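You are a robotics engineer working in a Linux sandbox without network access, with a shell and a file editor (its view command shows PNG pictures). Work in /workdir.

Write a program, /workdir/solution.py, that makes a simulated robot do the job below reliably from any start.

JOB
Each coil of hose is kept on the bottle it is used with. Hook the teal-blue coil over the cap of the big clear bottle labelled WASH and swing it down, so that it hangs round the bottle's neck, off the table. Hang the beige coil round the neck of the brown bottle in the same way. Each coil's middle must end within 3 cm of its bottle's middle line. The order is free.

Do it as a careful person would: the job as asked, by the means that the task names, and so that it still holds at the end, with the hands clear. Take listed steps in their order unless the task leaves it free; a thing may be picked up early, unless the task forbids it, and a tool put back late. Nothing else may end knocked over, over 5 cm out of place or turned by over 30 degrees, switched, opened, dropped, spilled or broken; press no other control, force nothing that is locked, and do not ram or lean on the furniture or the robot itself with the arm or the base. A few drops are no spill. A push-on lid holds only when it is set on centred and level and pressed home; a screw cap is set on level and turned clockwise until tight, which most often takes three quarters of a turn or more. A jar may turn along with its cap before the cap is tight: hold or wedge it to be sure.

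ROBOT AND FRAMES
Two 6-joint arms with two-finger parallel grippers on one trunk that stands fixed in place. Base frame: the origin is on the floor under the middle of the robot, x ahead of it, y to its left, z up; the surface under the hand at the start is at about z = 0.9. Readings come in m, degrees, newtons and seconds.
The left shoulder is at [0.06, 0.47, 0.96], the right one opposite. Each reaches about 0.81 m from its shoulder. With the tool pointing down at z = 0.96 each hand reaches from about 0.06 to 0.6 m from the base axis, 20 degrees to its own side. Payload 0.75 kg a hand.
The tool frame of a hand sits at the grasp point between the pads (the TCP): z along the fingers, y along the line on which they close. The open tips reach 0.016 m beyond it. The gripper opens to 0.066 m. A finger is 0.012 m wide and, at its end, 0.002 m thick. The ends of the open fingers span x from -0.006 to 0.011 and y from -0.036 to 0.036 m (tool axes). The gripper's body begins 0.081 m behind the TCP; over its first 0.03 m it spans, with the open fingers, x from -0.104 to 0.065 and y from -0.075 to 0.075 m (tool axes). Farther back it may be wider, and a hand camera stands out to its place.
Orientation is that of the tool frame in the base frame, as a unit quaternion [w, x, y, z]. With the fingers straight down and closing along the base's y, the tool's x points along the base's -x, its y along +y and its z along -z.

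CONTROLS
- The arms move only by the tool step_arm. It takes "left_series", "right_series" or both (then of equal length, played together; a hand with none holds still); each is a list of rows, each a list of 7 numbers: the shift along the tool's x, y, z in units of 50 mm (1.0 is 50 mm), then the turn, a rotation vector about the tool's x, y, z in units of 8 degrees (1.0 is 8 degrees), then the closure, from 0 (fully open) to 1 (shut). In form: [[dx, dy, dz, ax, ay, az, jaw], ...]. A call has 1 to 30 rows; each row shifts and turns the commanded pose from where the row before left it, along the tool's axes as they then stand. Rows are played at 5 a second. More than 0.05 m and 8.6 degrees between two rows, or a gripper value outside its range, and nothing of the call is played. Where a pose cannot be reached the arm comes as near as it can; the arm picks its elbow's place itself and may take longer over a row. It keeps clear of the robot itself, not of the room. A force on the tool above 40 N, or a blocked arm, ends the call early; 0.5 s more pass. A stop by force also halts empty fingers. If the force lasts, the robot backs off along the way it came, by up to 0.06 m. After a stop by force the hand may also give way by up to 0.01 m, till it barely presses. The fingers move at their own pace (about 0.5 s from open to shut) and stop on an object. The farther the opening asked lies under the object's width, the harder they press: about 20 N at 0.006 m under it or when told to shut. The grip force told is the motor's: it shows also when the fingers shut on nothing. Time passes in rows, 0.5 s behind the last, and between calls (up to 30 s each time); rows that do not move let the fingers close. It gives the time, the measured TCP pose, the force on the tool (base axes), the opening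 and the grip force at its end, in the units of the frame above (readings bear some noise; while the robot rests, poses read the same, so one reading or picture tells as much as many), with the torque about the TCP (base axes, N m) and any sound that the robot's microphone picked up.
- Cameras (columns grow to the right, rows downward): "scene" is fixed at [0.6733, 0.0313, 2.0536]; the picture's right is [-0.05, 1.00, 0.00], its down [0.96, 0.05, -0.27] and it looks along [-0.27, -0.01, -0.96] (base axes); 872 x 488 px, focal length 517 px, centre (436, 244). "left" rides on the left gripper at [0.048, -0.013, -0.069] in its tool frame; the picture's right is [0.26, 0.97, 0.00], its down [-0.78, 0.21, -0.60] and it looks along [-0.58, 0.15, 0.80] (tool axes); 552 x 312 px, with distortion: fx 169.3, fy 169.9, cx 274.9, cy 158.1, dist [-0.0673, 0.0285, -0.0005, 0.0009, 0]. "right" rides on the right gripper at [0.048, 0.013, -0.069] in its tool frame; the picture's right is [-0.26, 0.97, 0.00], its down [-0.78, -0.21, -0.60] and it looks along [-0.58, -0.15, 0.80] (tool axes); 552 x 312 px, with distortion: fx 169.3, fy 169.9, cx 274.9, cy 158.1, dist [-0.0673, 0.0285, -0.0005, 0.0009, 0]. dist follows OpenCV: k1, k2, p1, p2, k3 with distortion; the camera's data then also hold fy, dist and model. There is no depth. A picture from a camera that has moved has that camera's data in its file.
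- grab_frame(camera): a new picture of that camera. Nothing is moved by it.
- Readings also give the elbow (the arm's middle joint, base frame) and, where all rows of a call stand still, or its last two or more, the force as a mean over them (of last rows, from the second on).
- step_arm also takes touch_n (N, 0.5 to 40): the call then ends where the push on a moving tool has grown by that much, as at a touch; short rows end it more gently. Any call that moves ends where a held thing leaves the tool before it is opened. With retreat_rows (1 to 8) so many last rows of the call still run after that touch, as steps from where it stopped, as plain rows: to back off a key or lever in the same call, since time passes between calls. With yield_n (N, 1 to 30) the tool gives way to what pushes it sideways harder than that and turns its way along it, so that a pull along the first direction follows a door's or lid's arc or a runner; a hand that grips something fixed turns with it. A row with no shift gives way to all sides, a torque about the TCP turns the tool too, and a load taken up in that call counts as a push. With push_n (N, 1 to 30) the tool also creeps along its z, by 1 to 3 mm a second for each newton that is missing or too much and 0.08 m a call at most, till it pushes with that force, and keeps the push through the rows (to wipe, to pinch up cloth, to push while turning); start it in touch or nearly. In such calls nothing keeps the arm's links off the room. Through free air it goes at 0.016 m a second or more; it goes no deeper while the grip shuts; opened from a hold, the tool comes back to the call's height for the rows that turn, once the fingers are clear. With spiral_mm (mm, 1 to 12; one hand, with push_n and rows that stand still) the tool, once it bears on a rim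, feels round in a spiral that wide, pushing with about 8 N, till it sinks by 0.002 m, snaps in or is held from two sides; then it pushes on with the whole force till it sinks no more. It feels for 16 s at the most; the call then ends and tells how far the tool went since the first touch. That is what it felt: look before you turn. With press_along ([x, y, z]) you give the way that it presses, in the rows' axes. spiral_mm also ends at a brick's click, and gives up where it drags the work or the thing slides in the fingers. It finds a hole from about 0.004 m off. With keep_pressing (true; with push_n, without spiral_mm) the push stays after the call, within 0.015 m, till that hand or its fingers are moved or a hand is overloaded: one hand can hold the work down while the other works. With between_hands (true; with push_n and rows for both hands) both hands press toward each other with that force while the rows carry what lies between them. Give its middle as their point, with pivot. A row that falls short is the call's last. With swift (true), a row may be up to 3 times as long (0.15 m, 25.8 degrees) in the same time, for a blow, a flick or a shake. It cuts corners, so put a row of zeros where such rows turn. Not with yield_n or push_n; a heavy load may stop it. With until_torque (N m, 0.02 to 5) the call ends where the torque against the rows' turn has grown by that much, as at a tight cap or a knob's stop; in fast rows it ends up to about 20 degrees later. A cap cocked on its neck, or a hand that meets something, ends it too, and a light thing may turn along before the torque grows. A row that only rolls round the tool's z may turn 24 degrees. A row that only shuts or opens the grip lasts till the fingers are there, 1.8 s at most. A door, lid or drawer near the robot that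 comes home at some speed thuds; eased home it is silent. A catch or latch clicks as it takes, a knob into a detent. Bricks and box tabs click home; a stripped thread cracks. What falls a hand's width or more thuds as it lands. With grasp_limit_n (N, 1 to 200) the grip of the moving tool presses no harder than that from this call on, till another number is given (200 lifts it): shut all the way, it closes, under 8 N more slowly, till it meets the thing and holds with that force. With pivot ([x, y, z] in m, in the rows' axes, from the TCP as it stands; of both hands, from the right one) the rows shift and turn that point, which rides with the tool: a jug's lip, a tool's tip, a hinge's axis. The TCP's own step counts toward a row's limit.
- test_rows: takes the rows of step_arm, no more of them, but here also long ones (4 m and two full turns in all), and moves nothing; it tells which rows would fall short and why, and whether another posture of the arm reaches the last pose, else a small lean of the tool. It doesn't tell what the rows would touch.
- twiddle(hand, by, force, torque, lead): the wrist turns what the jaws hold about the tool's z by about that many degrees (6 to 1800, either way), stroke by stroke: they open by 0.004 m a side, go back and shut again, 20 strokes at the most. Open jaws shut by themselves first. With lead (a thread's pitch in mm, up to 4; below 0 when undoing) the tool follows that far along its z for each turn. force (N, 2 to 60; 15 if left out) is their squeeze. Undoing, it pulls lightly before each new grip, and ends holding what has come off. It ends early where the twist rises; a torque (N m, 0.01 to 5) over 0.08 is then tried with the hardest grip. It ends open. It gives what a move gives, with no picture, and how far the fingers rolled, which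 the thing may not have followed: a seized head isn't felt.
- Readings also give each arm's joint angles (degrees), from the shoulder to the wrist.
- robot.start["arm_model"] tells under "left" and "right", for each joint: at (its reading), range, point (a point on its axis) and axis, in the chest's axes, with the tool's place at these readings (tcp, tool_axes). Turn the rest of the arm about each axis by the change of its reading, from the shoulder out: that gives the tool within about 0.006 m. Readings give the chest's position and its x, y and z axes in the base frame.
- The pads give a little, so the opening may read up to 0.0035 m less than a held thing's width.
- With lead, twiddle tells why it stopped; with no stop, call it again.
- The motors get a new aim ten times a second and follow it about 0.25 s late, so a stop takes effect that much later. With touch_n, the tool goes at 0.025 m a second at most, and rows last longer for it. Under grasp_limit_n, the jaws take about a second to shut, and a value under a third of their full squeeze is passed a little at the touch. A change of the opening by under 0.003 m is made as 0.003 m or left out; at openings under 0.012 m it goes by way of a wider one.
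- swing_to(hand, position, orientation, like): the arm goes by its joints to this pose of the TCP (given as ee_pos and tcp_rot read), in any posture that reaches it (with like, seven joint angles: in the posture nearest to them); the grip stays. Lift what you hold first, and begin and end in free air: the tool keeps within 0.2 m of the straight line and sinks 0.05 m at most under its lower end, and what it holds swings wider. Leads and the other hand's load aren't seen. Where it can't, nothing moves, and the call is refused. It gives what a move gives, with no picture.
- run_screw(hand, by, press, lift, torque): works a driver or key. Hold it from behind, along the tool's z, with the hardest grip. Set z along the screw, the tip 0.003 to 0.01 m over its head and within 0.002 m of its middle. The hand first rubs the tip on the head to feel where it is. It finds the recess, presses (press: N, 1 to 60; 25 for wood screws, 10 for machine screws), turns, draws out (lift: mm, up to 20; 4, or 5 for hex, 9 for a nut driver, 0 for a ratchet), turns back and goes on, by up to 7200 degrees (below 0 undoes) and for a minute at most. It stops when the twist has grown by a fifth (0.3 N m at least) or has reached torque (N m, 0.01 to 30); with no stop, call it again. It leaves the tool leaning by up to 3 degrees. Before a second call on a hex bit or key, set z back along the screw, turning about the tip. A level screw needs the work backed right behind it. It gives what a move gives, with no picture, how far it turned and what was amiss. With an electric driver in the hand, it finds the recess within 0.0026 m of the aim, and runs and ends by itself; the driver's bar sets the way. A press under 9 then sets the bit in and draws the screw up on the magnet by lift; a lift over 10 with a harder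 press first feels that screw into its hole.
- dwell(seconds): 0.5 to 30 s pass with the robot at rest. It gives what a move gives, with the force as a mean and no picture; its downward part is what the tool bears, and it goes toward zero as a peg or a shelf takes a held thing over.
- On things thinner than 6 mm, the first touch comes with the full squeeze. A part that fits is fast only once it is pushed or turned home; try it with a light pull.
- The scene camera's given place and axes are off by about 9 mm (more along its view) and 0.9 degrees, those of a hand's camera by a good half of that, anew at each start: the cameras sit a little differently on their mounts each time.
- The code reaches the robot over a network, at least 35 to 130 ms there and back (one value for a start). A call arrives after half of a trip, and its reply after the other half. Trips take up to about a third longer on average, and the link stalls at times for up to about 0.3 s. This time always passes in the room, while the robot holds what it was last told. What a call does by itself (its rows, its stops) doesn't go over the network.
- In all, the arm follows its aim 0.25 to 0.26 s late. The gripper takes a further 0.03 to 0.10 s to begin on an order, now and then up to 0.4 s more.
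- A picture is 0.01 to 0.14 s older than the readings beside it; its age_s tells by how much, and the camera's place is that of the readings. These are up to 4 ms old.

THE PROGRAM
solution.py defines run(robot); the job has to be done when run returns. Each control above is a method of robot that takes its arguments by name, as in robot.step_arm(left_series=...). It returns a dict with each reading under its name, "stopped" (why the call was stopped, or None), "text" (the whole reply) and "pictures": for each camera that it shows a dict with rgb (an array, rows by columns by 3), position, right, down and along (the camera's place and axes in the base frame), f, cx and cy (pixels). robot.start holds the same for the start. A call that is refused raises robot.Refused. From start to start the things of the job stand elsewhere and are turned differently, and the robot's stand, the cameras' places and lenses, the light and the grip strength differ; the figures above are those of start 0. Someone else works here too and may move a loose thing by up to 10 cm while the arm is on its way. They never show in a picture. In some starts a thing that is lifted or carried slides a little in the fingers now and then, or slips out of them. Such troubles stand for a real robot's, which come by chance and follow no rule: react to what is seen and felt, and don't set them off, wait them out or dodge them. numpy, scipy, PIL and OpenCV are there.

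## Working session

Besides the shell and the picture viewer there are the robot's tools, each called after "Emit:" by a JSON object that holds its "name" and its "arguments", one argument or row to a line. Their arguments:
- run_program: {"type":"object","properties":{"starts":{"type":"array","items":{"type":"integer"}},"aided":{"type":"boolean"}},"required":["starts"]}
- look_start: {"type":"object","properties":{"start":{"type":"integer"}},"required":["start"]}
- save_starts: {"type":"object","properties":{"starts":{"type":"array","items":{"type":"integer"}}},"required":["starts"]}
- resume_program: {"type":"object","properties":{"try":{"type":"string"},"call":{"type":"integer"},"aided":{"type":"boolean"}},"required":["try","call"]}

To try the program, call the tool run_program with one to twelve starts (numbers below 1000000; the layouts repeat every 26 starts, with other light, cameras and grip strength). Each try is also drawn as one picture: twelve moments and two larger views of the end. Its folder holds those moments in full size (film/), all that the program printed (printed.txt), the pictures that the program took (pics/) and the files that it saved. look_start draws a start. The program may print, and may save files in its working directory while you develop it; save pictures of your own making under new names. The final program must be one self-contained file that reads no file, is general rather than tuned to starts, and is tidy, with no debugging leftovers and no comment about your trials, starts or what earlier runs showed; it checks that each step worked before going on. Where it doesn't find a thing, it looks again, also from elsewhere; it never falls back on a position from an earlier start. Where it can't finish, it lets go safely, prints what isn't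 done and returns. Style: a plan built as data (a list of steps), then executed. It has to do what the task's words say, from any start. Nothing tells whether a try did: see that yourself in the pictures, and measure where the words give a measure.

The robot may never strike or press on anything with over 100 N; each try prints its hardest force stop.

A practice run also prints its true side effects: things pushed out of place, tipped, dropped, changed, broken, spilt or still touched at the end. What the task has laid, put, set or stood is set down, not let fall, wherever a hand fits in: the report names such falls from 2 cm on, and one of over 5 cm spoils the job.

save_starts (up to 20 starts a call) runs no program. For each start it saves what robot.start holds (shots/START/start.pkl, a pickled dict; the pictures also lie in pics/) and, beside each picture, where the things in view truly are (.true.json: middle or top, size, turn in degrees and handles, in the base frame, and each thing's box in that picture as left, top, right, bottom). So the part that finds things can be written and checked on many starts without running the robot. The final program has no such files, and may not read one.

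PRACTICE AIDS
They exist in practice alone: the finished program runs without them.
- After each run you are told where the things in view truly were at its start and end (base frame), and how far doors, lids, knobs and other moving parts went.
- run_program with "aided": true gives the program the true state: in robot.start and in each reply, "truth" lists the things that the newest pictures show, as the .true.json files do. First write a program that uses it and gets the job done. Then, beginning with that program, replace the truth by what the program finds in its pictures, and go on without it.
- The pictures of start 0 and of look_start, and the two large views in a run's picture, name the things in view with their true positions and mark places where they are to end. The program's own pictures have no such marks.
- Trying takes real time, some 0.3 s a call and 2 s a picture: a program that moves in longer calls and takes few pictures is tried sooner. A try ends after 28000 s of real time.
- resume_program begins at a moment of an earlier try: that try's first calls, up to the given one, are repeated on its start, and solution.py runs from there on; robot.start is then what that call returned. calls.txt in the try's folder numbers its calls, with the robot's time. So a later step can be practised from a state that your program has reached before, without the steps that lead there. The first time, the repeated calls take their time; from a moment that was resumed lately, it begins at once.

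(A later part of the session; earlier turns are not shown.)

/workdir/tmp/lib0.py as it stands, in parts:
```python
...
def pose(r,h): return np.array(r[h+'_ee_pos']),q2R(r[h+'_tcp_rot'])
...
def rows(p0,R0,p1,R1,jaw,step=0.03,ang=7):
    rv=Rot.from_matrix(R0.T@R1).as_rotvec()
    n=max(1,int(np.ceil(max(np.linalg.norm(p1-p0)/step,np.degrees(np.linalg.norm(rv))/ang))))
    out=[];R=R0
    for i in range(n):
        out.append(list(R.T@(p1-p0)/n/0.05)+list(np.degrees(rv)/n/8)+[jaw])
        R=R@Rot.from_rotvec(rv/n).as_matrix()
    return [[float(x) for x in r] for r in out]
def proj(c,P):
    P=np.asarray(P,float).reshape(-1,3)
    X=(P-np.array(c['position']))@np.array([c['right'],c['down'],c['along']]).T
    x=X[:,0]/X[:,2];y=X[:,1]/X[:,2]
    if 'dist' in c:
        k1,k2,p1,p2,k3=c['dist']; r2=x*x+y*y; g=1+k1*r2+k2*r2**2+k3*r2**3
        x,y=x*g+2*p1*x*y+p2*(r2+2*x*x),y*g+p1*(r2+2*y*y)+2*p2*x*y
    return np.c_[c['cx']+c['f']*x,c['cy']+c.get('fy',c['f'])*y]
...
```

```bash
cd /workdir; cut -c1-190 runs/006_start5/printed.txt | head -58 | sed "s/\['stops so far.*//"
```

```text
left t 3.9 at [0.4684 0.2302 1.137 ] err [-0.9  2.7  0. ] [ 0.2 -0.1  1.6] None F [-14.0, 9.5, -8.7] gap 0.043 0.0 ['left hand out of reach, approached as far as the arm can: row 16 (row 16:
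left t 5.5 at [0.4691 0.2299 0.9502] err [-0.2  2.4 -6.8] [0.7 0.7 1.2] None F [13.2, -6.8, 3.2] gap 0.043 0.2 []
left t 6.3 at [0.4668 0.2292 0.9508] err [ -2.6   4.1 -13. ] [1.  1.1 0.9] None F [-7.3, 5.3, -6.8] gap 0.043 0.0 []
left t 7.0 at [0.4692 0.2274 0.9613] err [-2.7  4.  -8.7] [0.8 0.7 0.9] None F [-11.3, 7.4, -6.9] gap 0.043 0.1 []
  snap 0 left [([0.514, 0.201, 0.913], 0, -173.0), ([0.445, -0.228, 0.913], 0, 152.0)]
left t 8.4 at [0.4686 0.2281 0.9209] err [-0.7  0.6  3.9] [-0.1 -0.6  0.9] None F [2.7, -2.2, 5.8] gap 0.043 0.0 []
left t 9.2 at [0.4698 0.2278 0.9166] err [-0.1  0.9  3.5] [-0.  -0.7  0.9] None F [3.5, -1.6, 6.9] gap 0.043 0.2 []
  snap 1 left [([0.514, 0.201, 0.913], 0, -173.0), ([0.445, -0.228, 0.913], 0, 152.0)]
left t 10.6 at [0.4695 0.2279 0.9154] err [-0.4  1.   2.3] [ 0.  -0.5  0.6] None F [-8.7, 5.4, 1.1] gap 0.0163 24.6 []
  snap 2 left [([0.516, 0.202, 0.913], 0, -171.0), ([0.445, -0.228, 0.913], 0, 152.0)]
left t 12.0 at [0.4655 0.2301 0.9445] err [ -3.8   2.6 -22.5] [1.6 2.1 0.9] None F [-1.6, 1.1, -10.2] gap 0.0144 25.0 []
  snap 3 left [([0.515, 0.21, 0.939], 3, -163.0), ([0.445, -0.228, 0.913], 0, 152.0)]
left t 13.7 at [0.4686 0.2276 1.1376] err [ -0.7   0.1 -24.4] [ 0.  -0.5  0.9] None F [-13.6, 7.3, -11.0] gap 0.0143 24.7 ['left hand out of reach, approached as far as the arm can: row 5 (r
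  snap 4 left [([0.517, 0.209, 1.135], 0, -165.0), ([0.445, -0.228, 0.913], 0, 152.0)]
left t 15.3 at [0.3157 0.1467 1.1242] err [  4.   -5.1 -37.8] [1.9 0.4 1.1] None F [15.6, -19.6, 12.8] gap 0.0143 24.7 []
left t 16.1 at [0.3063 0.156  1.1706] err [ -1.5  -0.9 -29.2] [ 0.7 -0.6  0.9] None F [-12.4, 16.4, -18.5] gap 0.0143 25.0 []
left t 16.8 at [0.3104 0.1518 1.1675] err [ -2.8  -0.8 -23.7] [ 0.2 -0.9  1.1] None F [-2.4, 2.6, 1.3] gap 0.0143 25.2 []
  snap 5 left [([0.348, 0.117, 1.165], 1, 175.0), ([0.445, -0.228, 0.913], 0, 152.0)]
  snap 6 scene [([0.348, 0.117, 1.165], 1, 175.0), ([0.445, -0.228, 0.913], 0, 152.0)]
left t 18.7 at [0.311  0.1424 1.0745] err [  3.3  -3.4 -38. ] [1.7 0.2 0.9] None F [14.4, -17.7, 9.2] gap 0.0143 25.0 []
left t 19.4 at [0.3062 0.147  1.1094] err [  1.7  -2.2 -41.1] [1.8 0.3 0.9] None F [-3.1, 3.6, -9.9] gap 0.0143 25.2 []
  snap 7 left [([0.344, 0.112, 1.106], 2, 175.0), ([0.445, -0.228, 0.913], 0, 152.0)]
left t 21.1 at [0.3092 0.1441 1.0528] err [  1.5  -1.7 -34.7] [1.4 0.  0.9] None F [11.6, -13.4, 6.8] gap 0.0143 25.2 []
left t 21.8 at [0.3066 0.1464 1.0841] err [  0.3  -1.1 -38.1] [1.7 0.1 0.9] None F [-4.0, 6.2, -10.2] gap 0.0143 24.5 []
  snap 8 left [([0.344, 0.112, 1.081], 2, 176.0), ([0.445, -0.228, 0.913], 0, 152.0)]
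left t 23.2 at [0.3084 0.1437 1.0384] err [  0.7  -2.1 -34.1] [1.4 0.  0.8] None F [10.9, -14.4, 5.8] gap 0.0143 25.0 []
left t 24.0 at [0.3065 0.1461 1.0652] err [ -0.6  -1.8 -41.4] [1.9 0.4 0.9] None F [-2.1, 2.0, -10.8] gap 0.0143 25.5 []
  snap 9 left [([0.344, 0.111, 1.061], 3, 176.0), ([0.445, -0.228, 0.913], 0, 152.0)]
left t 25.4 at [0.3071 0.1461 1.0683] err [  0.   -1.8 -38.3] [1.8 0.4 0.9] None F [-3.8, 2.5, -9.6] gap 0.0263 0.0 ['heard: thud']
  snap 10 left [([0.332, 0.126, 0.913], 0, 176.0), ([0.445, -0.228, 0.913], 0, 152.0)]
left t 27.0 at [0.3049 0.1485 1.1194] err [ -2.2   0.6 -27.2] [ 0.5 -0.4  1.1] None F [-10.4, 15.9, -13.6] gap 0.0263 0.0 []
  snap 11 left [([0.332, 0.126, 0.913], 0, 176.0), ([0.445, -0.228, 0.913], 0, 152.0)]
left t 28.2 at [0.3048 0.1477 1.1804] err [ -2.3  -0.2 -26.2] [ 0.3 -0.5  1.2] None F [-14.5, 19.6, -21.1] gap 0.0263 0.0 []
  snap 12 left [([0.332, 0.126, 0.913], 0, 176.0), ([0.445, -0.228, 0.913], 0, 152.0)]
left t 32.4 at [0.2962 0.4679 1.1714] err [ -3.8  -2.1 -28.6] [-0.1  0.3  0.5] None F [12.9, -1.2, 12.0] gap 0.0263 0.0 []
  snap 13 scene [([0.332, 0.126, 0.913], 0, 176.0), ([0.445, -0.228, 0.913], 0, 152.0)]
right t 36.2 at [ 0.3943 -0.2609  1.1382] err [-2.3 -2.5 -2.8] [-1.   0.4 -0.6] None F [-10.3, -7.4, -9.7] gap 0.043 0.0 []
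right t 37.8 at [ 0.3813 -0.2683  0.9624] err [1.7 0.8 6.8] [-0.  -0.7  0.1] None F [0.9, 3.0, 6.1] gap 0.043 0.0 []
right t 38.6 at [ 0.3795 -0.2696  0.9542] err [1.5 0.3 5.3] [-0.  -0.7  0.1] None F [1.1, 1.8, 7.8] gap 0.043 0.0 []
  snap 14 right [([0.332, 0.126, 0.913], 0, 176.0), ([0.445, -0.228, 0.913], 0, 152.0)]
right t 39.8 at [ 0.3916 -0.2622  0.9278] err [-5.  -3.8  6.8] [-0.3 -0.4  0. ] None F [-26.2, -15.9, 18.1] gap 0.0445 3.2 []
right t 40.7 at [ 0.3958 -0.2593  0.9281] err [-5.8 -4.6 13.9] [-0.1 -0.8  0.3] stopped in row 1 (right hand): the force on the tool passed its limit at 40 N (the readings are from after the
right t 41.5 at [ 0.3972 -0.2584  0.928 ] err [-5.1 -4.6 20.9] [ 0.6 -1.4  0.3] None F [0.1, 0.7, 14.3] gap 0.0433 0.9 
  snap 15 right [([0.332, 0.126, 0.913], 0, 176.0), ([0.445, -0.228, 0.913], 0, 152.0)]
right t 42.9 at [ 0.3975 -0.2583  0.9276] err [-4.8 -4.5 20.5] [ 0.6 -1.5  0.1] None F [-0.1, -0.4, 9.5] gap 0.0241 24.6 
  snap 16 right [([0.332, 0.126, 0.913], 0, 176.0), ([0.45, -0.224, 0.915], 2, 153.0)]
right t 44.5 at [ 0.3862 -0.2651  0.972 ] err [-10.4  -6.7   1. ] [-0.9  0.8  0.1] None F [-1.5, 0.7, -11.3] gap 0.0185 25.1 
  snap 17 right [([0.332, 0.126, 0.913], 0, 176.0), ([0.438, -0.231, 0.971], 17, 152.0)]
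right t 46.1 at [ 0.3843 -0.267   1.1773] err [-12.3  -8.6  11.3] [ 0.1 -0.7 -0.1] None F [-9.5, -7.6, -13.3] gap 0.0185 25.2 
  snap 18 right [([0.332, 0.126, 0.913], 0, 176.0), ([0.436, -0.234, 1.179], 19, 151.0)]
right t 47.5 at [ 0.3725 -0.116   1.1784] err [-11.4  -9.3  12.4] [-0.5 -0.6 -0.2] None F [-11.8, -13.4, -15.8] gap 0.0183 24.8 
right t 48.3 at [ 0.3815 -0.105   1.1659] err [-13.9  -7.6  12.3] [-0.9 -0.4 -0.1] None F [-11.9, -12.4, -12.1] gap 0.0183 25.2 
right t 49.0 at [ 0.3845 -0.1049  1.1662] err [-13.3  -5.8  12.5] [-0.4 -0.6 -0.2] None F [-13.4, -14.2, -14.0] gap 0.0183 24.9 
  snap 19 right [([0.332, 0.126, 0.913], 0, 176.0), ([0.425, -0.06, 1.166], 19, 168.0)]
  snap 20 scene [([0.332, 0.126, 0.913], 0, 176.0), ([0.425, -0.06, 1.166], 19, 168.0)]
right t 50.5 at [ 0.3752 -0.1131  1.113 ] err [-5.7 -2.4  2.8] [-1.3  0.1  0. ] None F [13.1, 13.0, 8.8] gap 0.0182 24.2 
right t 51.3 at [ 0.376  -0.1131  1.1134] err [-10.7  -4.8   6. ] [-1.2 -0.2 -0. ] None F [-4.3, -2.7, -5.3] gap 0.0182 24.9 
  snap 21 right [([0.332, 0.126, 0.913], 0, 176.0), ([0.416, -0.068, 1.113], 18, 168.0)]
```

```bash
cd /workdir; cat > tmp/sheet.py <<'E'
import sys,pickle,cv2,numpy as np
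log=pickle.load(open(sys.argv[1],'rb'))
idx=[int(i) for i in sys.argv[2].split(',')]
ims=[]
for i in idx:
    im=cv2.resize(log[i]['pic']['rgb'][...,::-1],(552,312),interpolation=cv2.INTER_AREA).copy(); cv2.putText(im,str(i),(5,25),0,.8,(0,0,255),2); ims.append(im)
while len(ims)%3: ims.append(ims[0]*0)
cv2.imwrite('tmp/a.png',np.vstack([np.hstack(ims[i:i+3]) for i in range(0,len(ims),3)]))
E
python3 tmp/sheet.py runs/006_start5/log.pkl 0,2,3,5,7,8,9,10,11
```

```text
(no output)
```

View /workdir/tmp/a.png

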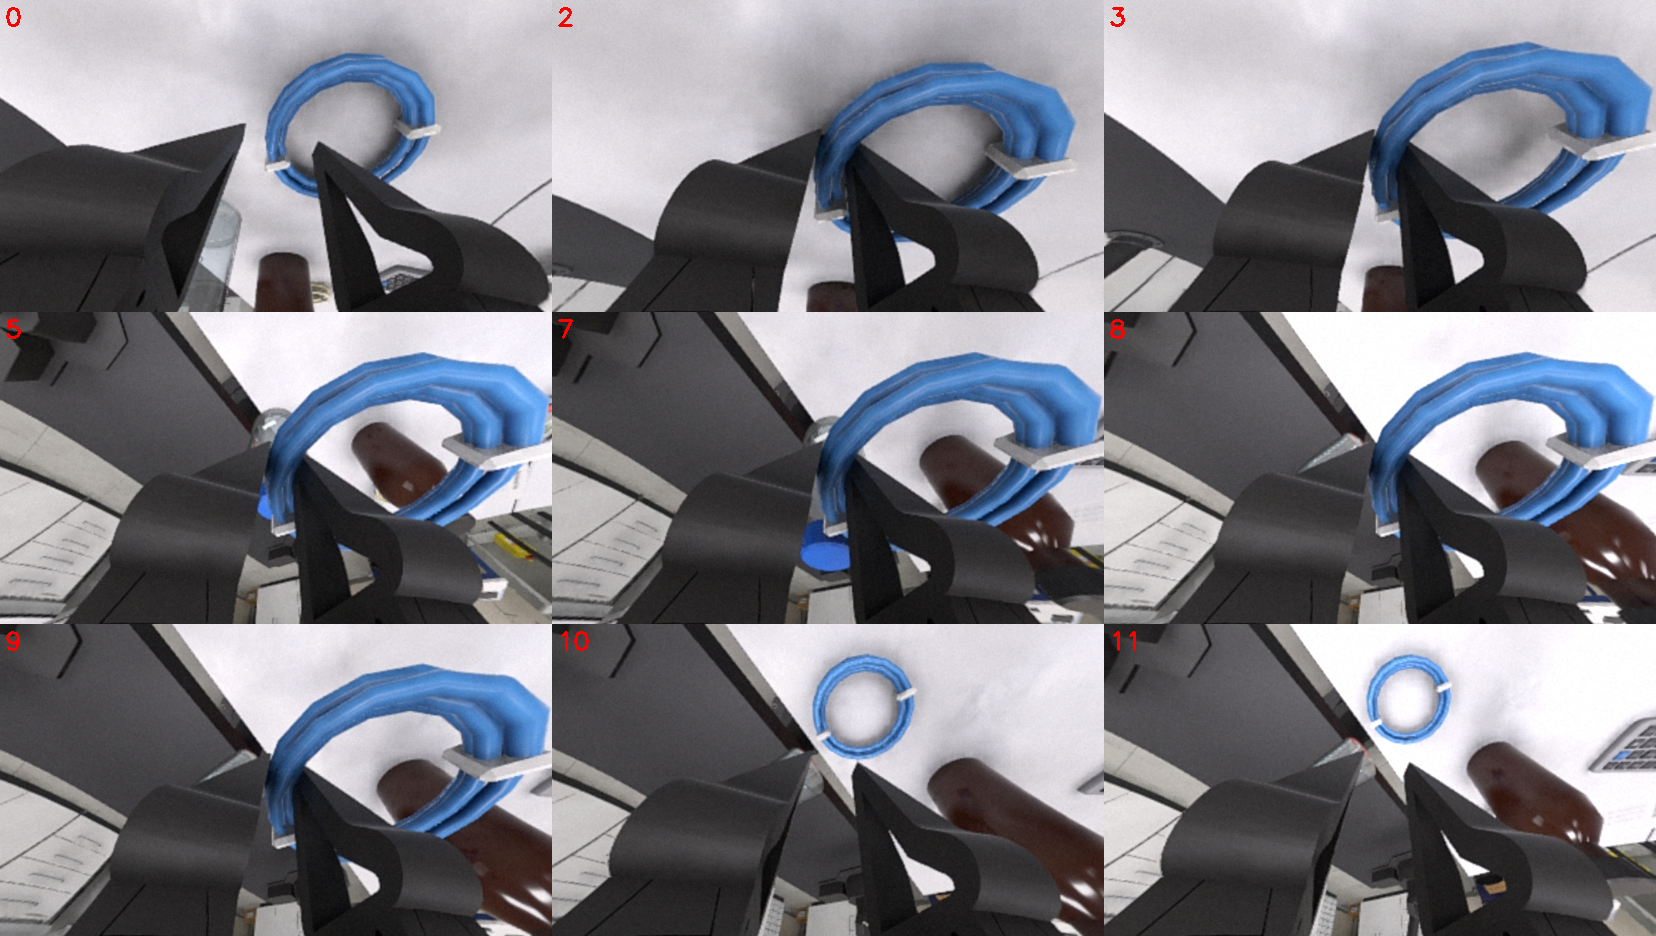

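```bash
cd /workdir; cat > tmp/kin.py <<'E'
def rot(axis,a):
    a=np.asarray(a,float); c,s=np.cos(a),np.sin(a); R=np.zeros(a.shape+(3,3)); i,j=(axis+1)%3,(axis+2)%3
    R[...,axis,axis]=1; R[...,i,i]=c; R[...,j,j]=c; R[...,i,j]=-s; R[...,j,i]=s
    return R
L1,L2,L3=0.3058,0.3,0.1997
FLIP=np.array([[0,0,1.],[0,1,0],[-1,0,0]])
def fk(S,q):
    q=np.asarray(q,float)
    A=rot(2,q[...,0]); B=A@rot(1,q[...,1]-np.pi/2); C=B@rot(1,q[...,2]); D=C@rot(0,q[...,3]); E=D@rot(1,q[...,4]); F=E@rot(0,q[...,5])
    el=S+L1*B[...,0]; w=el+L2*C[...,0]
    return w+L3*F[...,0],F@FLIP,el,w,(A,B,C,D,E,F)
def ik(S,p,R):
    w=p-L3*R[...,2]-S; r=np.hypot(w[...,0],w[...,1]); d=np.hypot(r,w[...,2])
    q0=np.arctan2(w[...,1],w[...,0]); q2=np.arccos(np.clip((d*d-L1*L1-L2*L2)/(2*L1*L2),-1,1))
    q1=np.arctan2(r,w[...,2])-np.arctan2(L2*np.sin(q2),L1+L2*np.cos(q2))
    M=np.swapaxes(rot(2,q0)@rot(1,q1+q2-np.pi/2),-1,-2)@R@FLIP.T
    return np.stack([q0,q1,q2,np.arctan2(M[...,1,0],-M[...,2,0]),np.arccos(np.clip(M[...,0,0],-1,1)),np.arctan2(M[...,0,1],M[...,0,2])],-1)
def jac(S,q):
    p,R,el,w,(A,B,C,D,E,F)=fk(S,q)
    ax=[A[:,2],A[:,1],A[:,1],C[:,0],D[:,1],F[:,0]]; pt=[S,S,el,w,w,w]
    return np.array([np.r_[np.cross(a,p-o),a] for a,o in zip(ax,pt)]).T
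SH={'left':np.array([.06,.47,.96]),'right':np.array([.06,-.47,.96])}
E
cat tmp/lib0.py tmp/kin.py > tmp/lib1.py; python3 - <<'E'
import sys; sys.path.insert(0,'/workdir/tmp')
from lib1 import *
for r in pickle.load(open('/workdir/runs/004_start5/log.pkl','rb')):
    if 'time_s' in r:
        for h in ('left','right')[:1 if r['time_s']<25 else 2]:
            p,R=pose(r,h); q=ik(SH[h],p,R); print(h,np.round(np.degrees(q),1),r[h+'_joint angles'],np.abs(fk(SH[h],q)[1]-R).max()<1e-9)
E
cat tmp/lib1.py > solution.py; cat >> solution.py <<'E'
def run(robot):
    rng=np.random.default_rng(1)
    log=[]
    cmd={h:pose(robot.start,h) for h in SH}
    qs={h:ik(SH[h],*cmd[h]) for h in SH}
    log.append(({h:qs[h].copy() for h in SH},{k:v for k,v in robot.start.items() if k!='pictures'}))
    for it in range(70):
        tg={}
        for h in SH:
            while 1:
                sc=[30,8,3,1.5,1.5][it%5]
                q=qs[h]+np.radians(rng.uniform(-sc,sc,6))
                p,R,el,w,_=fk(SH[h],q)
                d=np.degrees(q)
                if 1.2<p[2]<1.4 and abs(p[1])>0.2 and 0.2<p[0]<0.5 and 30<d[2]<120 and 30<d[4]<115 and abs(d[3])<70 and abs(d[5])<150 and abs(p[1])<0.9: break
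                if it==0 and rng.random()<0: break
            tg[h]=q
        n=max(1,int(np.ceil(max(np.abs(tg[h]-qs[h]).max() for h in SH)/np.radians(3))))
        ser={}
        for h in SH:
            rs=[]
            for k in range(1,n+1):
                P=fk(SH[h],qs[h]+(tg[h]-qs[h])*k/n)[:2]
                rs+=rows(*cmd[h],*P,0,step=1,ang=100); cmd[h]=P
            ser[h+'_series']=rs
        r=robot.step_arm(**ser)
        qs=tg
        log.append(({h:qs[h].copy() for h in SH},{k:v for k,v in r.items() if k!='pictures'}))
        ex=[l for l in r['text'].split('\n') if not l.startswith(('left_','right_','chest','time','left joints allow','right joints allow'))]
        if ex or r['stopped']: print(it,r['stopped'],ex)
    pickle.dump(log,open('log.pkl','wb'))
E
```

```text
left [-22.7  20.2  49.7   0.4 110.    7. ] [22.7, 9.1, 0.0, 60.8, -0.4, 110.1, -7.1] True
left [-26.5  24.3  72.2   0.3  83.    3.6] [26.5, 13.1, 0.0, 83.4, -0.3, 83.0, -3.6] True
left [-26.5  24.4  72.2   0.3  82.9   3.5] [26.6, 13.1, 0.0, 83.5, -0.3, 82.9, -3.6] True
left [-26.6  24.4  72.3   0.3  82.8   3.5] [26.6, 13.1, 0.0, 83.5, -0.3, 82.9, -3.6] True
left [-27.2  32.5  68.7   0.4  79.2   2.9] [27.1, 21.3, 0.0, 79.9, -0.3, 79.4, -3.0] True
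left [-27.2  34.4  38.8   0.4 106.9   2.9] [27.2, 23.2, 0.0, 50.0, -0.4, 106.9, -3.0] True
left [-26.6  10.3  80.8  -1.5  55.5  93.5] [26.6, -1.0, 0.0, 92.0, 1.6, 55.5, -93.7] True
left [-26.4  10.1  80.9  -2.1  55.6 -85.1] [26.3, -1.2, 0.0, 92.2, 2.1, 55.6, 85.1] True
left [-26.3   9.9  81.   -2.1  55.4   4.2] [26.3, -1.3, 0.0, 92.2, 2.1, 55.5, -4.2] True
left [ -3.8  -2.1 109.3 -51.2  76.2 100.6] [3.7, -13.4, 0.0, 120.6, 51.3, 76.1, -100.7] True
left [ -3.6  -2.3 109.6 -51.3  76.4 100.8] [3.6, -13.5, 0.0, 120.8, 51.3, 76.3, -100.8] True
right [ 24.3 -14.8 119.1  43.4  40.2 -61.4] [24.3, -26.1, 0.0, 130.3, 43.5, 40.1, -61.5] True
```

Emit:
{"name": "run_program", "arguments": {
  "starts": [11,3],
  "aided": true
}}

```text
start 11: the program ran to its end; ended at 85 s after 70 calls; force stops 0; side effects: none; picture: runs/007_start11/film.png
truly, at the start (base frame, m): tied hose coil middle [0.651, 0.192, 0.913], turned 175.0 degrees; media bottle middle [0.502, 0.292, 1.004], turned -152.0 degrees; tied hose coil middle [0.58, -0.164, 0.913], turned 97.0 degrees; reagent bottle middle [0.441, 0.012, 1.01], turned -2.0 degrees; bottle cap middle [0.502, 0.292, 1.099], turned -152.0 degrees; beaker middle [0.664, 0.472, 0.94], turned -150.0 degrees
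truly, at the end (base frame, m): tied hose coil middle [0.651, 0.192, 0.913], turned 175.0 degrees; media bottle middle [0.502, 0.292, 1.004], turned -152.0 degrees; tied hose coil middle [0.58, -0.164, 0.913], turned 97.0 degrees; reagent bottle middle [0.441, 0.012, 1.01], turned -2.0 degrees; bottle cap middle [0.502, 0.292, 1.099], turned -152.0 degrees; beaker middle [0.664, 0.472, 0.94], turned -150.0 degrees
51 None ["right hand out of reach, approached as far as the arm can: row 3 (row 3: the arm can't take that pose from this posture; short by 0.019 m and 3.0 degrees)"]

start 3: the program ran to its end; ended at 86 s after 70 calls; force stops 0; side effects: none; picture: runs/007_start3/film.png
truly, at the start (base frame, m): tied hose coil middle [0.645, 0.189, 0.913], turned -101.0 degrees; media bottle middle [0.452, 0.184, 1.004], turned 150.0 degrees; tied hose coil middle [0.558, -0.239, 0.913], turned 140.0 degrees; reagent bottle middle [0.434, 0.004, 1.01], turned 22.0 degrees; bottle cap middle [0.452, 0.184, 1.099], turned 150.0 degrees; record sheet middle [0.525, 0.725, 0.9], its own corners [[0.622, 0.879, 0.9], [0.412, 0.868, 0.9], [0.428, 0.571, 0.9], [0.638, 0.582, 0.9]], 100% lying open; beaker middle [0.664, 0.372, 0.94], turned -150.0 degrees
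truly, at the end (base frame, m): tied hose coil middle [0.645, 0.189, 0.913], turned -101.0 degrees; media bottle middle [0.452, 0.184, 1.004], turned 150.0 degrees; tied hose coil middle [0.558, -0.239, 0.913], turned 140.0 degrees; reagent bottle middle [0.434, 0.004, 1.01], turned 22.0 degrees; bottle cap middle [0.452, 0.184, 1.099], turned 150.0 degrees
52 None ["right hand out of reach, approached as far as the arm can: row 1 (row 1: the arm can't take that pose from this posture; short by 0.005 m and 1.0 degrees)"]
55 None ["right hand out of reach, approached as far as the arm can: row 2 (row 2: the arm can't take that pose from this posture; short by 0.006 m and 4.0 degrees)"]
59 None ["right hand out of reach, approached as far as the arm can: row 1 (row 1: the arm can't take that pose from this posture; short by 0.004 m and 1.0 degrees)"]
61 None ["left hand out of reach, approached as far as the arm can: row 1 (row 1: the arm can't take that pose from this posture; short by 0.019 m and 2.0 degrees)"]
62 None ['left hand out of reach, approached as far as the arm can: row 1 (row 1: joint 5 at its end (1 is at the shoulder); short by 0.011 m and 1.0 degrees)']
65 None ['left hand out of reach, approached as far as the arm can: row 6 (row 6: joint 5 at its end (1 is at the shoulder); short by 0.017 m and 5.0 degrees)']
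66 None ['left hand out of reach, approached as far as the arm can: row 1 (row 1: joint 5 at its end (1 is at the shoulder); short by 0.007 m and 2.0 degrees)']
```

```bash
cd /workdir; cat > tmp/t.py <<'E'
import sys; sys.path.insert(0,'/workdir/tmp')
from lib1 import *
np.set_printoptions(linewidth=200,suppress=True,precision=2)
for st in (11,3):
  log=pickle.load(open(f'runs/007_start{st}/log.pkl','rb'))
  for h in SH:
    E=[];T=[];D=[];Q=[]
    for i in range(1,len(log)):
        qc=log[i][0][h]; r=log[i][1]; q=ik(SH[h],*pose(r,h))
        E.append(np.degrees(qc-q)); D.append(np.degrees(qc-log[i-1][0][h])); Q.append(np.degrees(qc))
        T.append(jac(SH[h],q).T@np.r_[r[h+'_wrist_force'],r[h+'_ft_torque']])
    E,T,D,Q=map(np.array,(E,T,D,Q))
    if st==11 and h=='left':
        for i in range(30): print(np.round(D[i],1),E[i],T[i])
    if h=='right': print(Q[49:54],E[49:54])
    for j in range(6):
        m=np.arange(len(E))<48
        k=np.polyfit(T[m,j],E[m,j],1); big=m&(np.abs(D[:,j])>3)
        print(st,h,j,'fit',k,'res %.2f'%np.std(E[m,j]-np.polyval(k,T[m,j])),'pos %.2f+-%.2f neg %.2f+-%.2f'%(E[big&(D[:,j]>0),j].mean(),E[big&(D[:,j]>0),j].std(),E[big&(D[:,j]<0),j].mean(),E[big&(D[:,j]<0),j].std()))
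E
python3 tmp/t.py
```

```text
[ -5.4   3.  -28.3  15.2   2.3 -10.2] [-0.18  0.34 -0.18  0.28 -0.1  -0.26] [0.9  0.86 3.96 0.07 2.42 0.09]
[-6.7  5.7  5.8  6.  -0.4 -3.6] [ 0.22  0.52  0.44 -0.09 -0.3  -0.02] [ 0.45 -1.52 -1.65  0.54 -0.2   0.11]
[ 0.8  1.8  2.8 -2.1 -0.1  2.4] [ 0.22  0.63  0.34 -0.17 -0.27  0.48] [-0.02 -1.78 -1.72  0.39  0.17 -0.04]
[ 1.2  0.5 -0.8  0.8 -0.9  1. ] [ 0.33  0.36 -0.39  0.09 -0.41  0.08] [ 0.37  0.83  4.11 -0.67  2.95  0.03]
[-1.  -0.3 -1.5 -0.7 -0.2 -1.2] [-0.06  0.07 -0.64 -0.04 -0.23 -0.19] [ 0.73  1.51  3.56 -0.14  1.78 -0.02]
[-22.3  -7.4  -4.7   9.9  -2.6   5.2] [ 0.71 -1.19 -0.22 -0.44 -0.59  0.59] [-0.24  2.85  2.17 -0.74  0.19  0.01]
[-4.7 -3.5 -3.  -3.   1.2  7.5] [ 1.42 -1.26  0.04 -1.31 -0.36  0.71] [ 0.11  2.65  2.04 -0.29 -0.14 -0.08]
[ 1.7 -1.2  1.6  0.2 -2.1  2.8] [ 1.75 -1.3   1.2  -1.18 -1.42  0.66] [-1.26 -0.59 -4.1   0.05 -2.92 -0.01]
[-0.3 -0.8  1.  -0.3  1.4  0.4] [ 1.4  -1.14  0.98 -1.03 -0.55  0.46] [-0.79 -0.4  -4.05  0.42 -3.52 -0.03]
[ 1.5  0.8 -0.4  0.4 -0.4 -0.4] [ 1.27 -0.19  0.06 -0.77 -0.5   0.41] [-0.67 -0.58 -2.73  0.13 -1.65 -0.07]
[ -3.4 -17.4  24.3 -29.  -11.8  29.9] [ 2.51 -0.65  0.31 -2.21 -0.06  1.89] [-0.28 -0.57 -3.69 -0.25 -1.94 -0.03]
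[ 3.7  1.6 -3.4  4.5 -4.  -6.8] [ 2.63  0.85 -0.62 -1.92 -0.47  1.33] [-0.33  1.17  4.33 -0.45  2.83  0.06]
[-1.9  1.   0.4 -2.   2.7 -2.1] [ 1.92  0.98 -0.19 -2.01  0.22  1.18] [ 0.38 -0.57  0.85  0.38  0.67  0.01]
[-1.  -0.9  0.1 -0.1  1.4  1.4] [ 2.16  0.05 -0.06 -1.82  0.19  1.58] [ 0.47 -0.47 -1.56  0.39 -1.17 -0.06]
[-0.4 -1.2  0.3 -0.7 -0.7 -0.6] [ 2.91 -0.8   0.21 -2.46 -0.41  1.91] [-0.22  0.29 -1.57 -0.15 -0.94  0.  ]
[ -5.1  -2.2  23.1 -11.  -28.7  19.6] [ 0.41 -0.74  0.14 -1.03 -0.23  0.85] [ 0.37 -0.69 -4.4  -0.05 -2.27  0.04]
[-0.7  5.4 -7.1 -1.8  1.   1.9] [ 0.53  0.32 -0.61 -0.98  0.27  0.46] [0.05 1.38 4.68 0.57 2.35 0.03]
[-2.6  0.8 -2.7 -2.6 -2.5 -1.4] [ 0.6   0.54 -0.46 -1.46 -0.54  0.51] [-0.42  1.    4.59  0.38  2.99  0.07]
[-1.1  0.9  1.  -1.   0.4 -0.9] [ 0.76  0.48  0.43 -1.56  0.07  0.42] [ 0.29 -1.87 -2.55  0.02 -0.85  0.08]
[ 0.8 -0.7  1.2  0.  -0.6 -1. ] [ 1.09 -0.23  0.58 -1.37 -0.43  0.55] [-0.33 -1.46 -3.15 -0.4  -1.14  0.09]
[ 24.9 -20.6  15.4 -11.2  -8.3   3.2] [ 1.29 -0.09 -0.01 -1.29  0.35  0.57] [ 0.54 -0.57 -3.79 -0.29 -1.89  0.01]
[ 6.5  6.5 -6.4 -2.  -0.7  6.3] [-0.2   1.12 -0.82  0.26 -0.34 -0.36] [-1.25  0.68  4.24  0.16  2.52  0.01]
[-2.  -1.1  0.2 -0.8  2.3 -1.8] [ 0.52  0.06 -0.76 -1.    0.44  0.12] [0.41 2.   2.35 0.69 0.28 0.13]
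[ 0.5 -0.2 -1.4 -1.   0.7 -1.2] [ 1.15 -0.05 -1.   -1.53  0.69  0.33] [0.01 2.74 3.04 0.52 0.52 0.1 ]
[-0.5  0.7 -0.5  0.6  0.1  1.2] [ 0.58  0.47 -0.51 -0.98  0.04  0.4 ] [ 0.02  1.6   3.64  0.65  1.59 -0.02]
[-4.5  2.1 -3.8  5.9 -0.1 -5.2] [ 0.87  0.88 -0.51 -0.92  0.18  0.44] [ 0.15  0.56  4.39  0.81  2.51 -0.01]
[-5.9  0.4  0.7 -0.1 -4.7 -1. ] [ 1.87  0.97  0.29 -2.65  0.    1.85] [ 0.21 -2.18 -2.04 -0.07 -0.27 -0.03]
[-2.8  1.6  2.7 -1.6 -2.  -0.9] [ 1.58  1.01  0.03 -2.4   0.54  1.32] [ 0.21 -2.21 -2.54 -0.09 -0.52  0.05]
[ 1.3  1.3  0.3  0.  -1.4 -1.2] [ 1.34  1.09 -0.3  -1.58  0.38  1.09] [ 0.34 -1.82 -1.66 -0.04 -0.22 -0.03]
[-1.  -0.9 -0.6  0.3  1.  -0.8] [ 0.88  0.08 -0.74 -1.66  0.44  0.65] [0.12 1.88 3.47 0.61 1.19 0.08]
11 left 0 fit [-0.3   0.98] res 0.75 pos 1.27+-1.04 neg 0.93+-0.81
11 left 1 fit [-0.17  0.24] res 0.69 pos 0.83+-0.34 neg -0.66+-0.46
11 left 2 fit [-0.13 -0.1 ] res 0.26 pos 0.22+-0.16 neg -0.53+-0.24
11 left 3 fit [-0.25 -1.05] res 0.79 pos -0.93+-1.00 neg -1.11+-0.54
11 left 4 fit [ 0.04 -0.1 ] res 0.39 pos 0.16+-0.23 neg -0.17+-0.30
11 left 5 fit [-2.8  0.7] res 0.61 pos 0.74+-0.70 neg 0.30+-0.56
[[ 61.42 -31.03  93.37 -44.76  62.28 -39.17]
 [ 62.59 -38.44  92.4  -34.28  79.84 -66.08]
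 [ 61.76 -44.09  85.46 -31.39  86.63 -61.4 ]
 [ 64.15 -41.15  84.46 -31.58  89.59 -60.2 ]
 [ 64.61 -41.42  85.2  -31.48  91.01 -59.14]] [[ -1.49  -0.41   0.07   0.96  -0.71  -0.15]
 [ -1.79  -0.44  -0.71   1.58  -0.17  -0.94]
 [-10.96  -1.79  -2.37   8.8   -2.49  -4.28]
 [ -7.82  -0.92  -2.6    6.36  -1.04  -3.03]
 [ -6.58  -1.16  -1.89   5.39  -0.39  -2.3 ]]
11 right 0 fit [-0.07 -0.72] res 0.59 pos -0.67+-0.76 neg -0.76+-0.40
11 right 1 fit [-0.03 -0.08] res 0.66 pos 0.57+-0.11 neg -0.82+-0.21
11 right 2 fit [-0.15 -0.25] res 0.39 pos 0.29+-0.34 neg -0.98+-0.33
11 right 3 fit [0.02 0.63] res 0.61 pos 0.99+-0.68 neg 0.51+-0.71
11 right 4 fit [ 0.03 -0.3 ] res 0.46 pos 0.15+-0.16 neg -0.61+-0.44
11 right 5 fit [-2.26 -0.33] res 0.42 pos 0.11+-0.19 neg -0.72+-0.43
3 left 0 fit [-0.2   0.82] res 0.85 pos 0.51+-0.92 neg 0.99+-1.04
3 left 1 fit [-0.1   0.23] res 0.57 pos 0.77+-0.11 neg -0.39+-0.41
3 left 2 fit [-0.12 -0.19] res 0.27 pos 0.14+-0.21 neg -0.60+-0.30
3 left 3 fit [-0.59 -0.96] res 0.97 pos -0.06+-0.88 neg -1.58+-0.75
3 left 4 fit [0.01 0.01] res 0.44 pos 0.22+-0.16 neg -0.20+-0.29
3 left 5 fit [-3.05  0.53] res 0.82 pos 0.83+-0.66 neg 0.04+-0.38
[[ 61.35 -31.09  93.35 -44.76  62.23 -38.9 ]
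 [ 62.52 -38.5   92.39 -34.28  79.8  -65.81]
 [ 61.69 -44.14  85.45 -31.39  86.58 -61.13]
 [ 64.08 -41.2   84.45 -31.58  89.54 -59.93]
 [ 64.54 -41.47  85.18 -31.48  90.97 -58.87]] [[  -1.49   -0.41    0.17    1.04   -1.07   -0.19]
 [  -2.15    0.04   -0.69    1.8    -0.32   -0.9 ]
 [ 188.77   -3.42   -0.29 -143.08  -67.23   74.97]
 [ 198.87   -0.25   -0.75 -151.63  -70.65   72.71]
 [ 207.33   -0.34   -0.22 -163.11  -73.94   66.18]]
3 right 0 fit [-0.08 -0.6 ] res 0.45 pos -0.47+-0.47 neg -0.69+-0.54
3 right 1 fit [-0.13 -0.18] res 0.65 pos 0.37+-0.12 neg -0.90+-0.36
3 right 2 fit [-0.16 -0.06] res 0.22 pos 0.43+-0.15 neg -0.61+-0.27
3 right 3 fit [0.2  0.49] res 0.48 pos 0.97+-0.62 neg 0.23+-0.45
3 right 4 fit [ 0.05 -0.3 ] res 0.39 pos 0.09+-0.18 neg -0.70+-0.37
3 right 5 fit [-2.03 -0.15] res 0.34 pos 0.28+-0.23 neg -0.35+-0.29
```

```bash
cd /workdir; cat >> tmp/lib1.py <<'E'
def load(s):
    st=pickle.load(open(f'/workdir/shots/{s}/start.pkl','rb'))
    return st,json.load(open(f'/workdir/shots/{s}/pics/000_scene.true.json'))['things']
E
cat > tmp/t.py <<'E'
import sys; sys.path.insert(0,'/workdir/tmp')
from lib1 import *
def tri(obs):
    A=np.zeros((3,3));b=np.zeros(3)
    for s,(u,v) in obs.items():
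        st,t=load(s); c=st['pictures']['scene']
        th=[x for x in t if 'coil' in x['name']][0]; bx=th['box']; o=np.array([(bx[0]+bx[2])/2,(bx[1]+bx[3])/2])-proj(c,th['centre'])[0]
        d=c['along']+c['right']*(u-o[0]-c['cx'])/c['f']+c['down']*(v-o[1]-c['cy'])/c['f']; d/=np.linalg.norm(d)
        M=np.eye(3)-np.outer(d,d); A+=M; b+=M@c['position']
    return np.linalg.solve(A,b).round(3)
print('nozzle tip',tri({4:(287,389),8:(675,132),10:(245,436),18:(683,325),7:(315,68)}))
print('nozzle top',tri({4:(268,398),8:(707,113),10:(220,446),18:(717,316),7:(302,25)}))
print('clamp rod end',tri({8:(651,36),18:(716,247),7:(235,122)}))
print('column corner',tri({7:(318,84),8:(692,145)}))
for s in range(26):
    st,t=load(s)
    b=[x['centre'] for x in t if x['name']=='beaker']
    off=np.array(b[0][:2])-[.564,.372] if b else np.array([.05,.0])
    g=lambda n:[np.array(x['centre'][:2]) for x in t if x['name']==n]
    c=g('tied hose coil'); w=g('media bottle')[0]; r=g('reagent bottle')[0]
    D=lambda p,h:round(float(np.linalg.norm(p-SH[h][:2])),3)
    print(s,off.round(2),'bench:',(c[0]-off).round(2),(c[1]-off).round(2),(w-off).round(2),(r-off).round(2),'reach L',D(c[0],'left'),D(w,'left'),'R',D(c[1],'right'),D(r,'right'),'gaps',[round(float(np.linalg.norm(a-b)),2) for a,b in((c[0],w),(c[0],r),(c[1],r),(w,r))])
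E
python3 tmp/t.py
```

```text
nozzle tip [0.675 0.154 1.054]
nozzle top [0.674 0.152 1.169]
clamp rod end [0.645 0.311 1.02 ]
column corner [0.751 0.166 0.909]
0 [ 0.05 -0.1 ] bench: [0.64 0.18] [ 0.48 -0.22] [0.32 0.06] [ 0.35 -0.11] reach L 0.745 0.597 R 0.498 0.427 gaps [0.34, 0.41, 0.18, 0.17]
1 [0.05 0.05] bench: [0.63 0.12] [ 0.49 -0.19] [0.37 0.04] [ 0.36 -0.11] reach L 0.688 0.522 R 0.583 0.535 gaps [0.27, 0.36, 0.16, 0.16]
2 [ 0.   -0.05] bench: [0.61 0.24] [ 0.47 -0.22] [0.3  0.18] [ 0.32 -0.14] reach L 0.621 0.413 R 0.458 0.385 gaps [0.32, 0.48, 0.17, 0.32]
3 [0.1 0. ] bench: [0.54 0.19] [ 0.46 -0.24] [0.35 0.18] [0.33 0.  ] reach L 0.649 0.485 R 0.549 0.604 gaps [0.19, 0.28, 0.27, 0.18]
4 [0. 0.] bench: [0.61 0.24] [ 0.49 -0.19] [0.35 0.08] [ 0.35 -0.17] reach L 0.596 0.481 R 0.518 0.414 gaps [0.3, 0.49, 0.15, 0.26]
5 [0. 0.] bench: [0.51 0.2 ] [ 0.44 -0.23] [0.34 0.11] [ 0.42 -0.06] reach L 0.528 0.458 R 0.455 0.544 gaps [0.19, 0.28, 0.17, 0.19]
6 [0.05 0.05] bench: [0.56 0.07] [ 0.43 -0.22] [0.38 0.21] [ 0.39 -0.07] reach L 0.652 0.429 R 0.511 0.591 gaps [0.23, 0.22, 0.16, 0.28]
7 [0. 0.] bench: [0.58 0.19] [ 0.49 -0.07] [0.33 0.12] [ 0.34 -0.19] reach L 0.592 0.44 R 0.585 0.395 gaps [0.26, 0.45, 0.19, 0.32]
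8 [0. 0.] bench: [0.52 0.1 ] [ 0.44 -0.26] [0.31 0.09] [ 0.35 -0.09] reach L 0.595 0.454 R 0.435 0.481 gaps [0.21, 0.25, 0.2, 0.19]
9 [ 0.   -0.05] bench: [0.51 0.19] [ 0.42 -0.23] [0.36 0.17] [ 0.31 -0.06] reach L 0.558 0.465 R 0.407 0.44 gaps [0.15, 0.32, 0.2, 0.23]
10 [0. 0.] bench: [0.6  0.16] [ 0.42 -0.26] [0.3  0.16] [ 0.38 -0.1 ] reach L 0.628 0.391 R 0.417 0.486 gaps [0.3, 0.34, 0.17, 0.27]
11 [0.1 0.1] bench: [0.55 0.09] [ 0.48 -0.26] [0.4  0.19] [ 0.34 -0.09] reach L 0.653 0.476 R 0.603 0.614 gaps [0.18, 0.28, 0.22, 0.29]
12 [0.1 0. ] bench: [0.42 0.28] [ 0.42 -0.2 ] [0.31 0.12] [ 0.34 -0.05] reach L 0.5 0.489 R 0.537 0.566 gaps [0.19, 0.34, 0.17, 0.18]
13 [0. 0.] bench: [0.56 0.15] [ 0.48 -0.24] [0.32 0.2 ] [ 0.32 -0.08] reach L 0.592 0.368 R 0.477 0.471 gaps [0.25, 0.33, 0.23, 0.28]
14 [0.05 0.  ] bench: [0.52 0.13] [ 0.42 -0.24] [0.32 0.16] [ 0.43 -0.04] reach L 0.609 0.443 R 0.47 0.603 gaps [0.19, 0.19, 0.2, 0.22]
15 [ 0.05 -0.05] bench: [0.58 0.19] [ 0.41 -0.27] [0.41 0.08] [ 0.41 -0.09] reach L 0.66 0.592 R 0.432 0.516 gaps [0.2, 0.33, 0.18, 0.17]
16 [0. 0.] bench: [0.61 0.18] [ 0.36 -0.21] [0.35 0.14] [ 0.32 -0.04] reach L 0.622 0.442 R 0.394 0.501 gaps [0.27, 0.37, 0.18, 0.18]
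17 [ 0.05 -0.1 ] bench: [0.51 0.06] [ 0.5  -0.17] [0.33 0.12] [ 0.34 -0.17] reach L 0.716 0.552 R 0.529 0.389 gaps [0.2, 0.29, 0.16, 0.29]
18 [0. 0.] bench: [0.51 0.07] [ 0.38 -0.21] [0.35 0.1 ] [ 0.37 -0.07] reach L 0.603 0.472 R 0.406 0.506 gaps [0.16, 0.2, 0.14, 0.17]
19 [0. 0.] bench: [0.53 0.2 ] [ 0.4  -0.25] [0.3  0.11] [ 0.3  -0.06] reach L 0.543 0.429 R 0.402 0.477 gaps [0.25, 0.34, 0.21, 0.17]
20 [ 0.05 -0.05] bench: [0.52 0.16] [ 0.47 -0.23] [0.32 0.09] [ 0.3  -0.07] reach L 0.626 0.529 R 0.495 0.453 gaps [0.22, 0.32, 0.24, 0.16]
21 [0. 0.] bench: [0.39 0.18] [ 0.5  -0.25] [0.38 0.02] [ 0.34 -0.17] reach L 0.44 0.551 R 0.493 0.408 gaps [0.16, 0.36, 0.19, 0.2]
22 [0.05 0.05] bench: [0.5  0.12] [ 0.45 -0.26] [0.32 0.09] [ 0.41 -0.11] reach L 0.579 0.454 R 0.51 0.572 gaps [0.19, 0.25, 0.15, 0.22]
23 [0.05 0.  ] bench: [0.61 0.16] [ 0.47 -0.3 ] [0.37 0.1 ] [ 0.51 -0.13] reach L 0.678 0.513 R 0.495 0.602 gaps [0.25, 0.31, 0.17, 0.27]
24 [0.05 0.  ] bench: [0.59 0.13] [ 0.47 -0.2 ] [0.37 0.14] [ 0.39 -0.04] reach L 0.675 0.484 R 0.535 0.571 gaps [0.23, 0.27, 0.18, 0.19]
25 [ 0.   -0.05] bench: [0.51 0.17] [ 0.47 -0.25] [0.34 0.1 ] [ 0.3  -0.15] reach L 0.574 0.498 R 0.443 0.367 gaps [0.19, 0.38, 0.19, 0.25]
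```

```bash
cd /workdir; cat > tmp/t.py <<'E'
import sys; sys.path.insert(0,'/workdir/tmp')
from lib1 import *
np.set_printoptions(linewidth=200,suppress=True,precision=2)
rowsim=[]
for s in range(0,40,2):
    st,t=load(s); c=st['pictures']['scene']; im=c['rgb']
    g=lambda n:[x for x in t if x['name']==n]
    col=[]
    for x in g('tied hose coil')+g('media bottle')+g('reagent bottle'):
        b=x['box']; u,v=(b[0]+b[2])//2,(b[1]+b[3])//2
        col.append(cv2.getRectSubPix(im,(90,90),(float(u),float(v))))
    rowsim.append(np.vstack(col))
a=np.vstack([np.hstack(rowsim[:10]),np.hstack(rowsim[10:])])
cv2.imwrite('tmp/b.png',cv2.resize(a[...,::-1],None,fx=1.6,fy=1.6,interpolation=cv2.INTER_CUBIC))
E
python3 tmp/t.py; python3 tmp/sheet.py runs/006_start5/log.pkl 14,17,19,21,23,26
```

```text
(no output)
```

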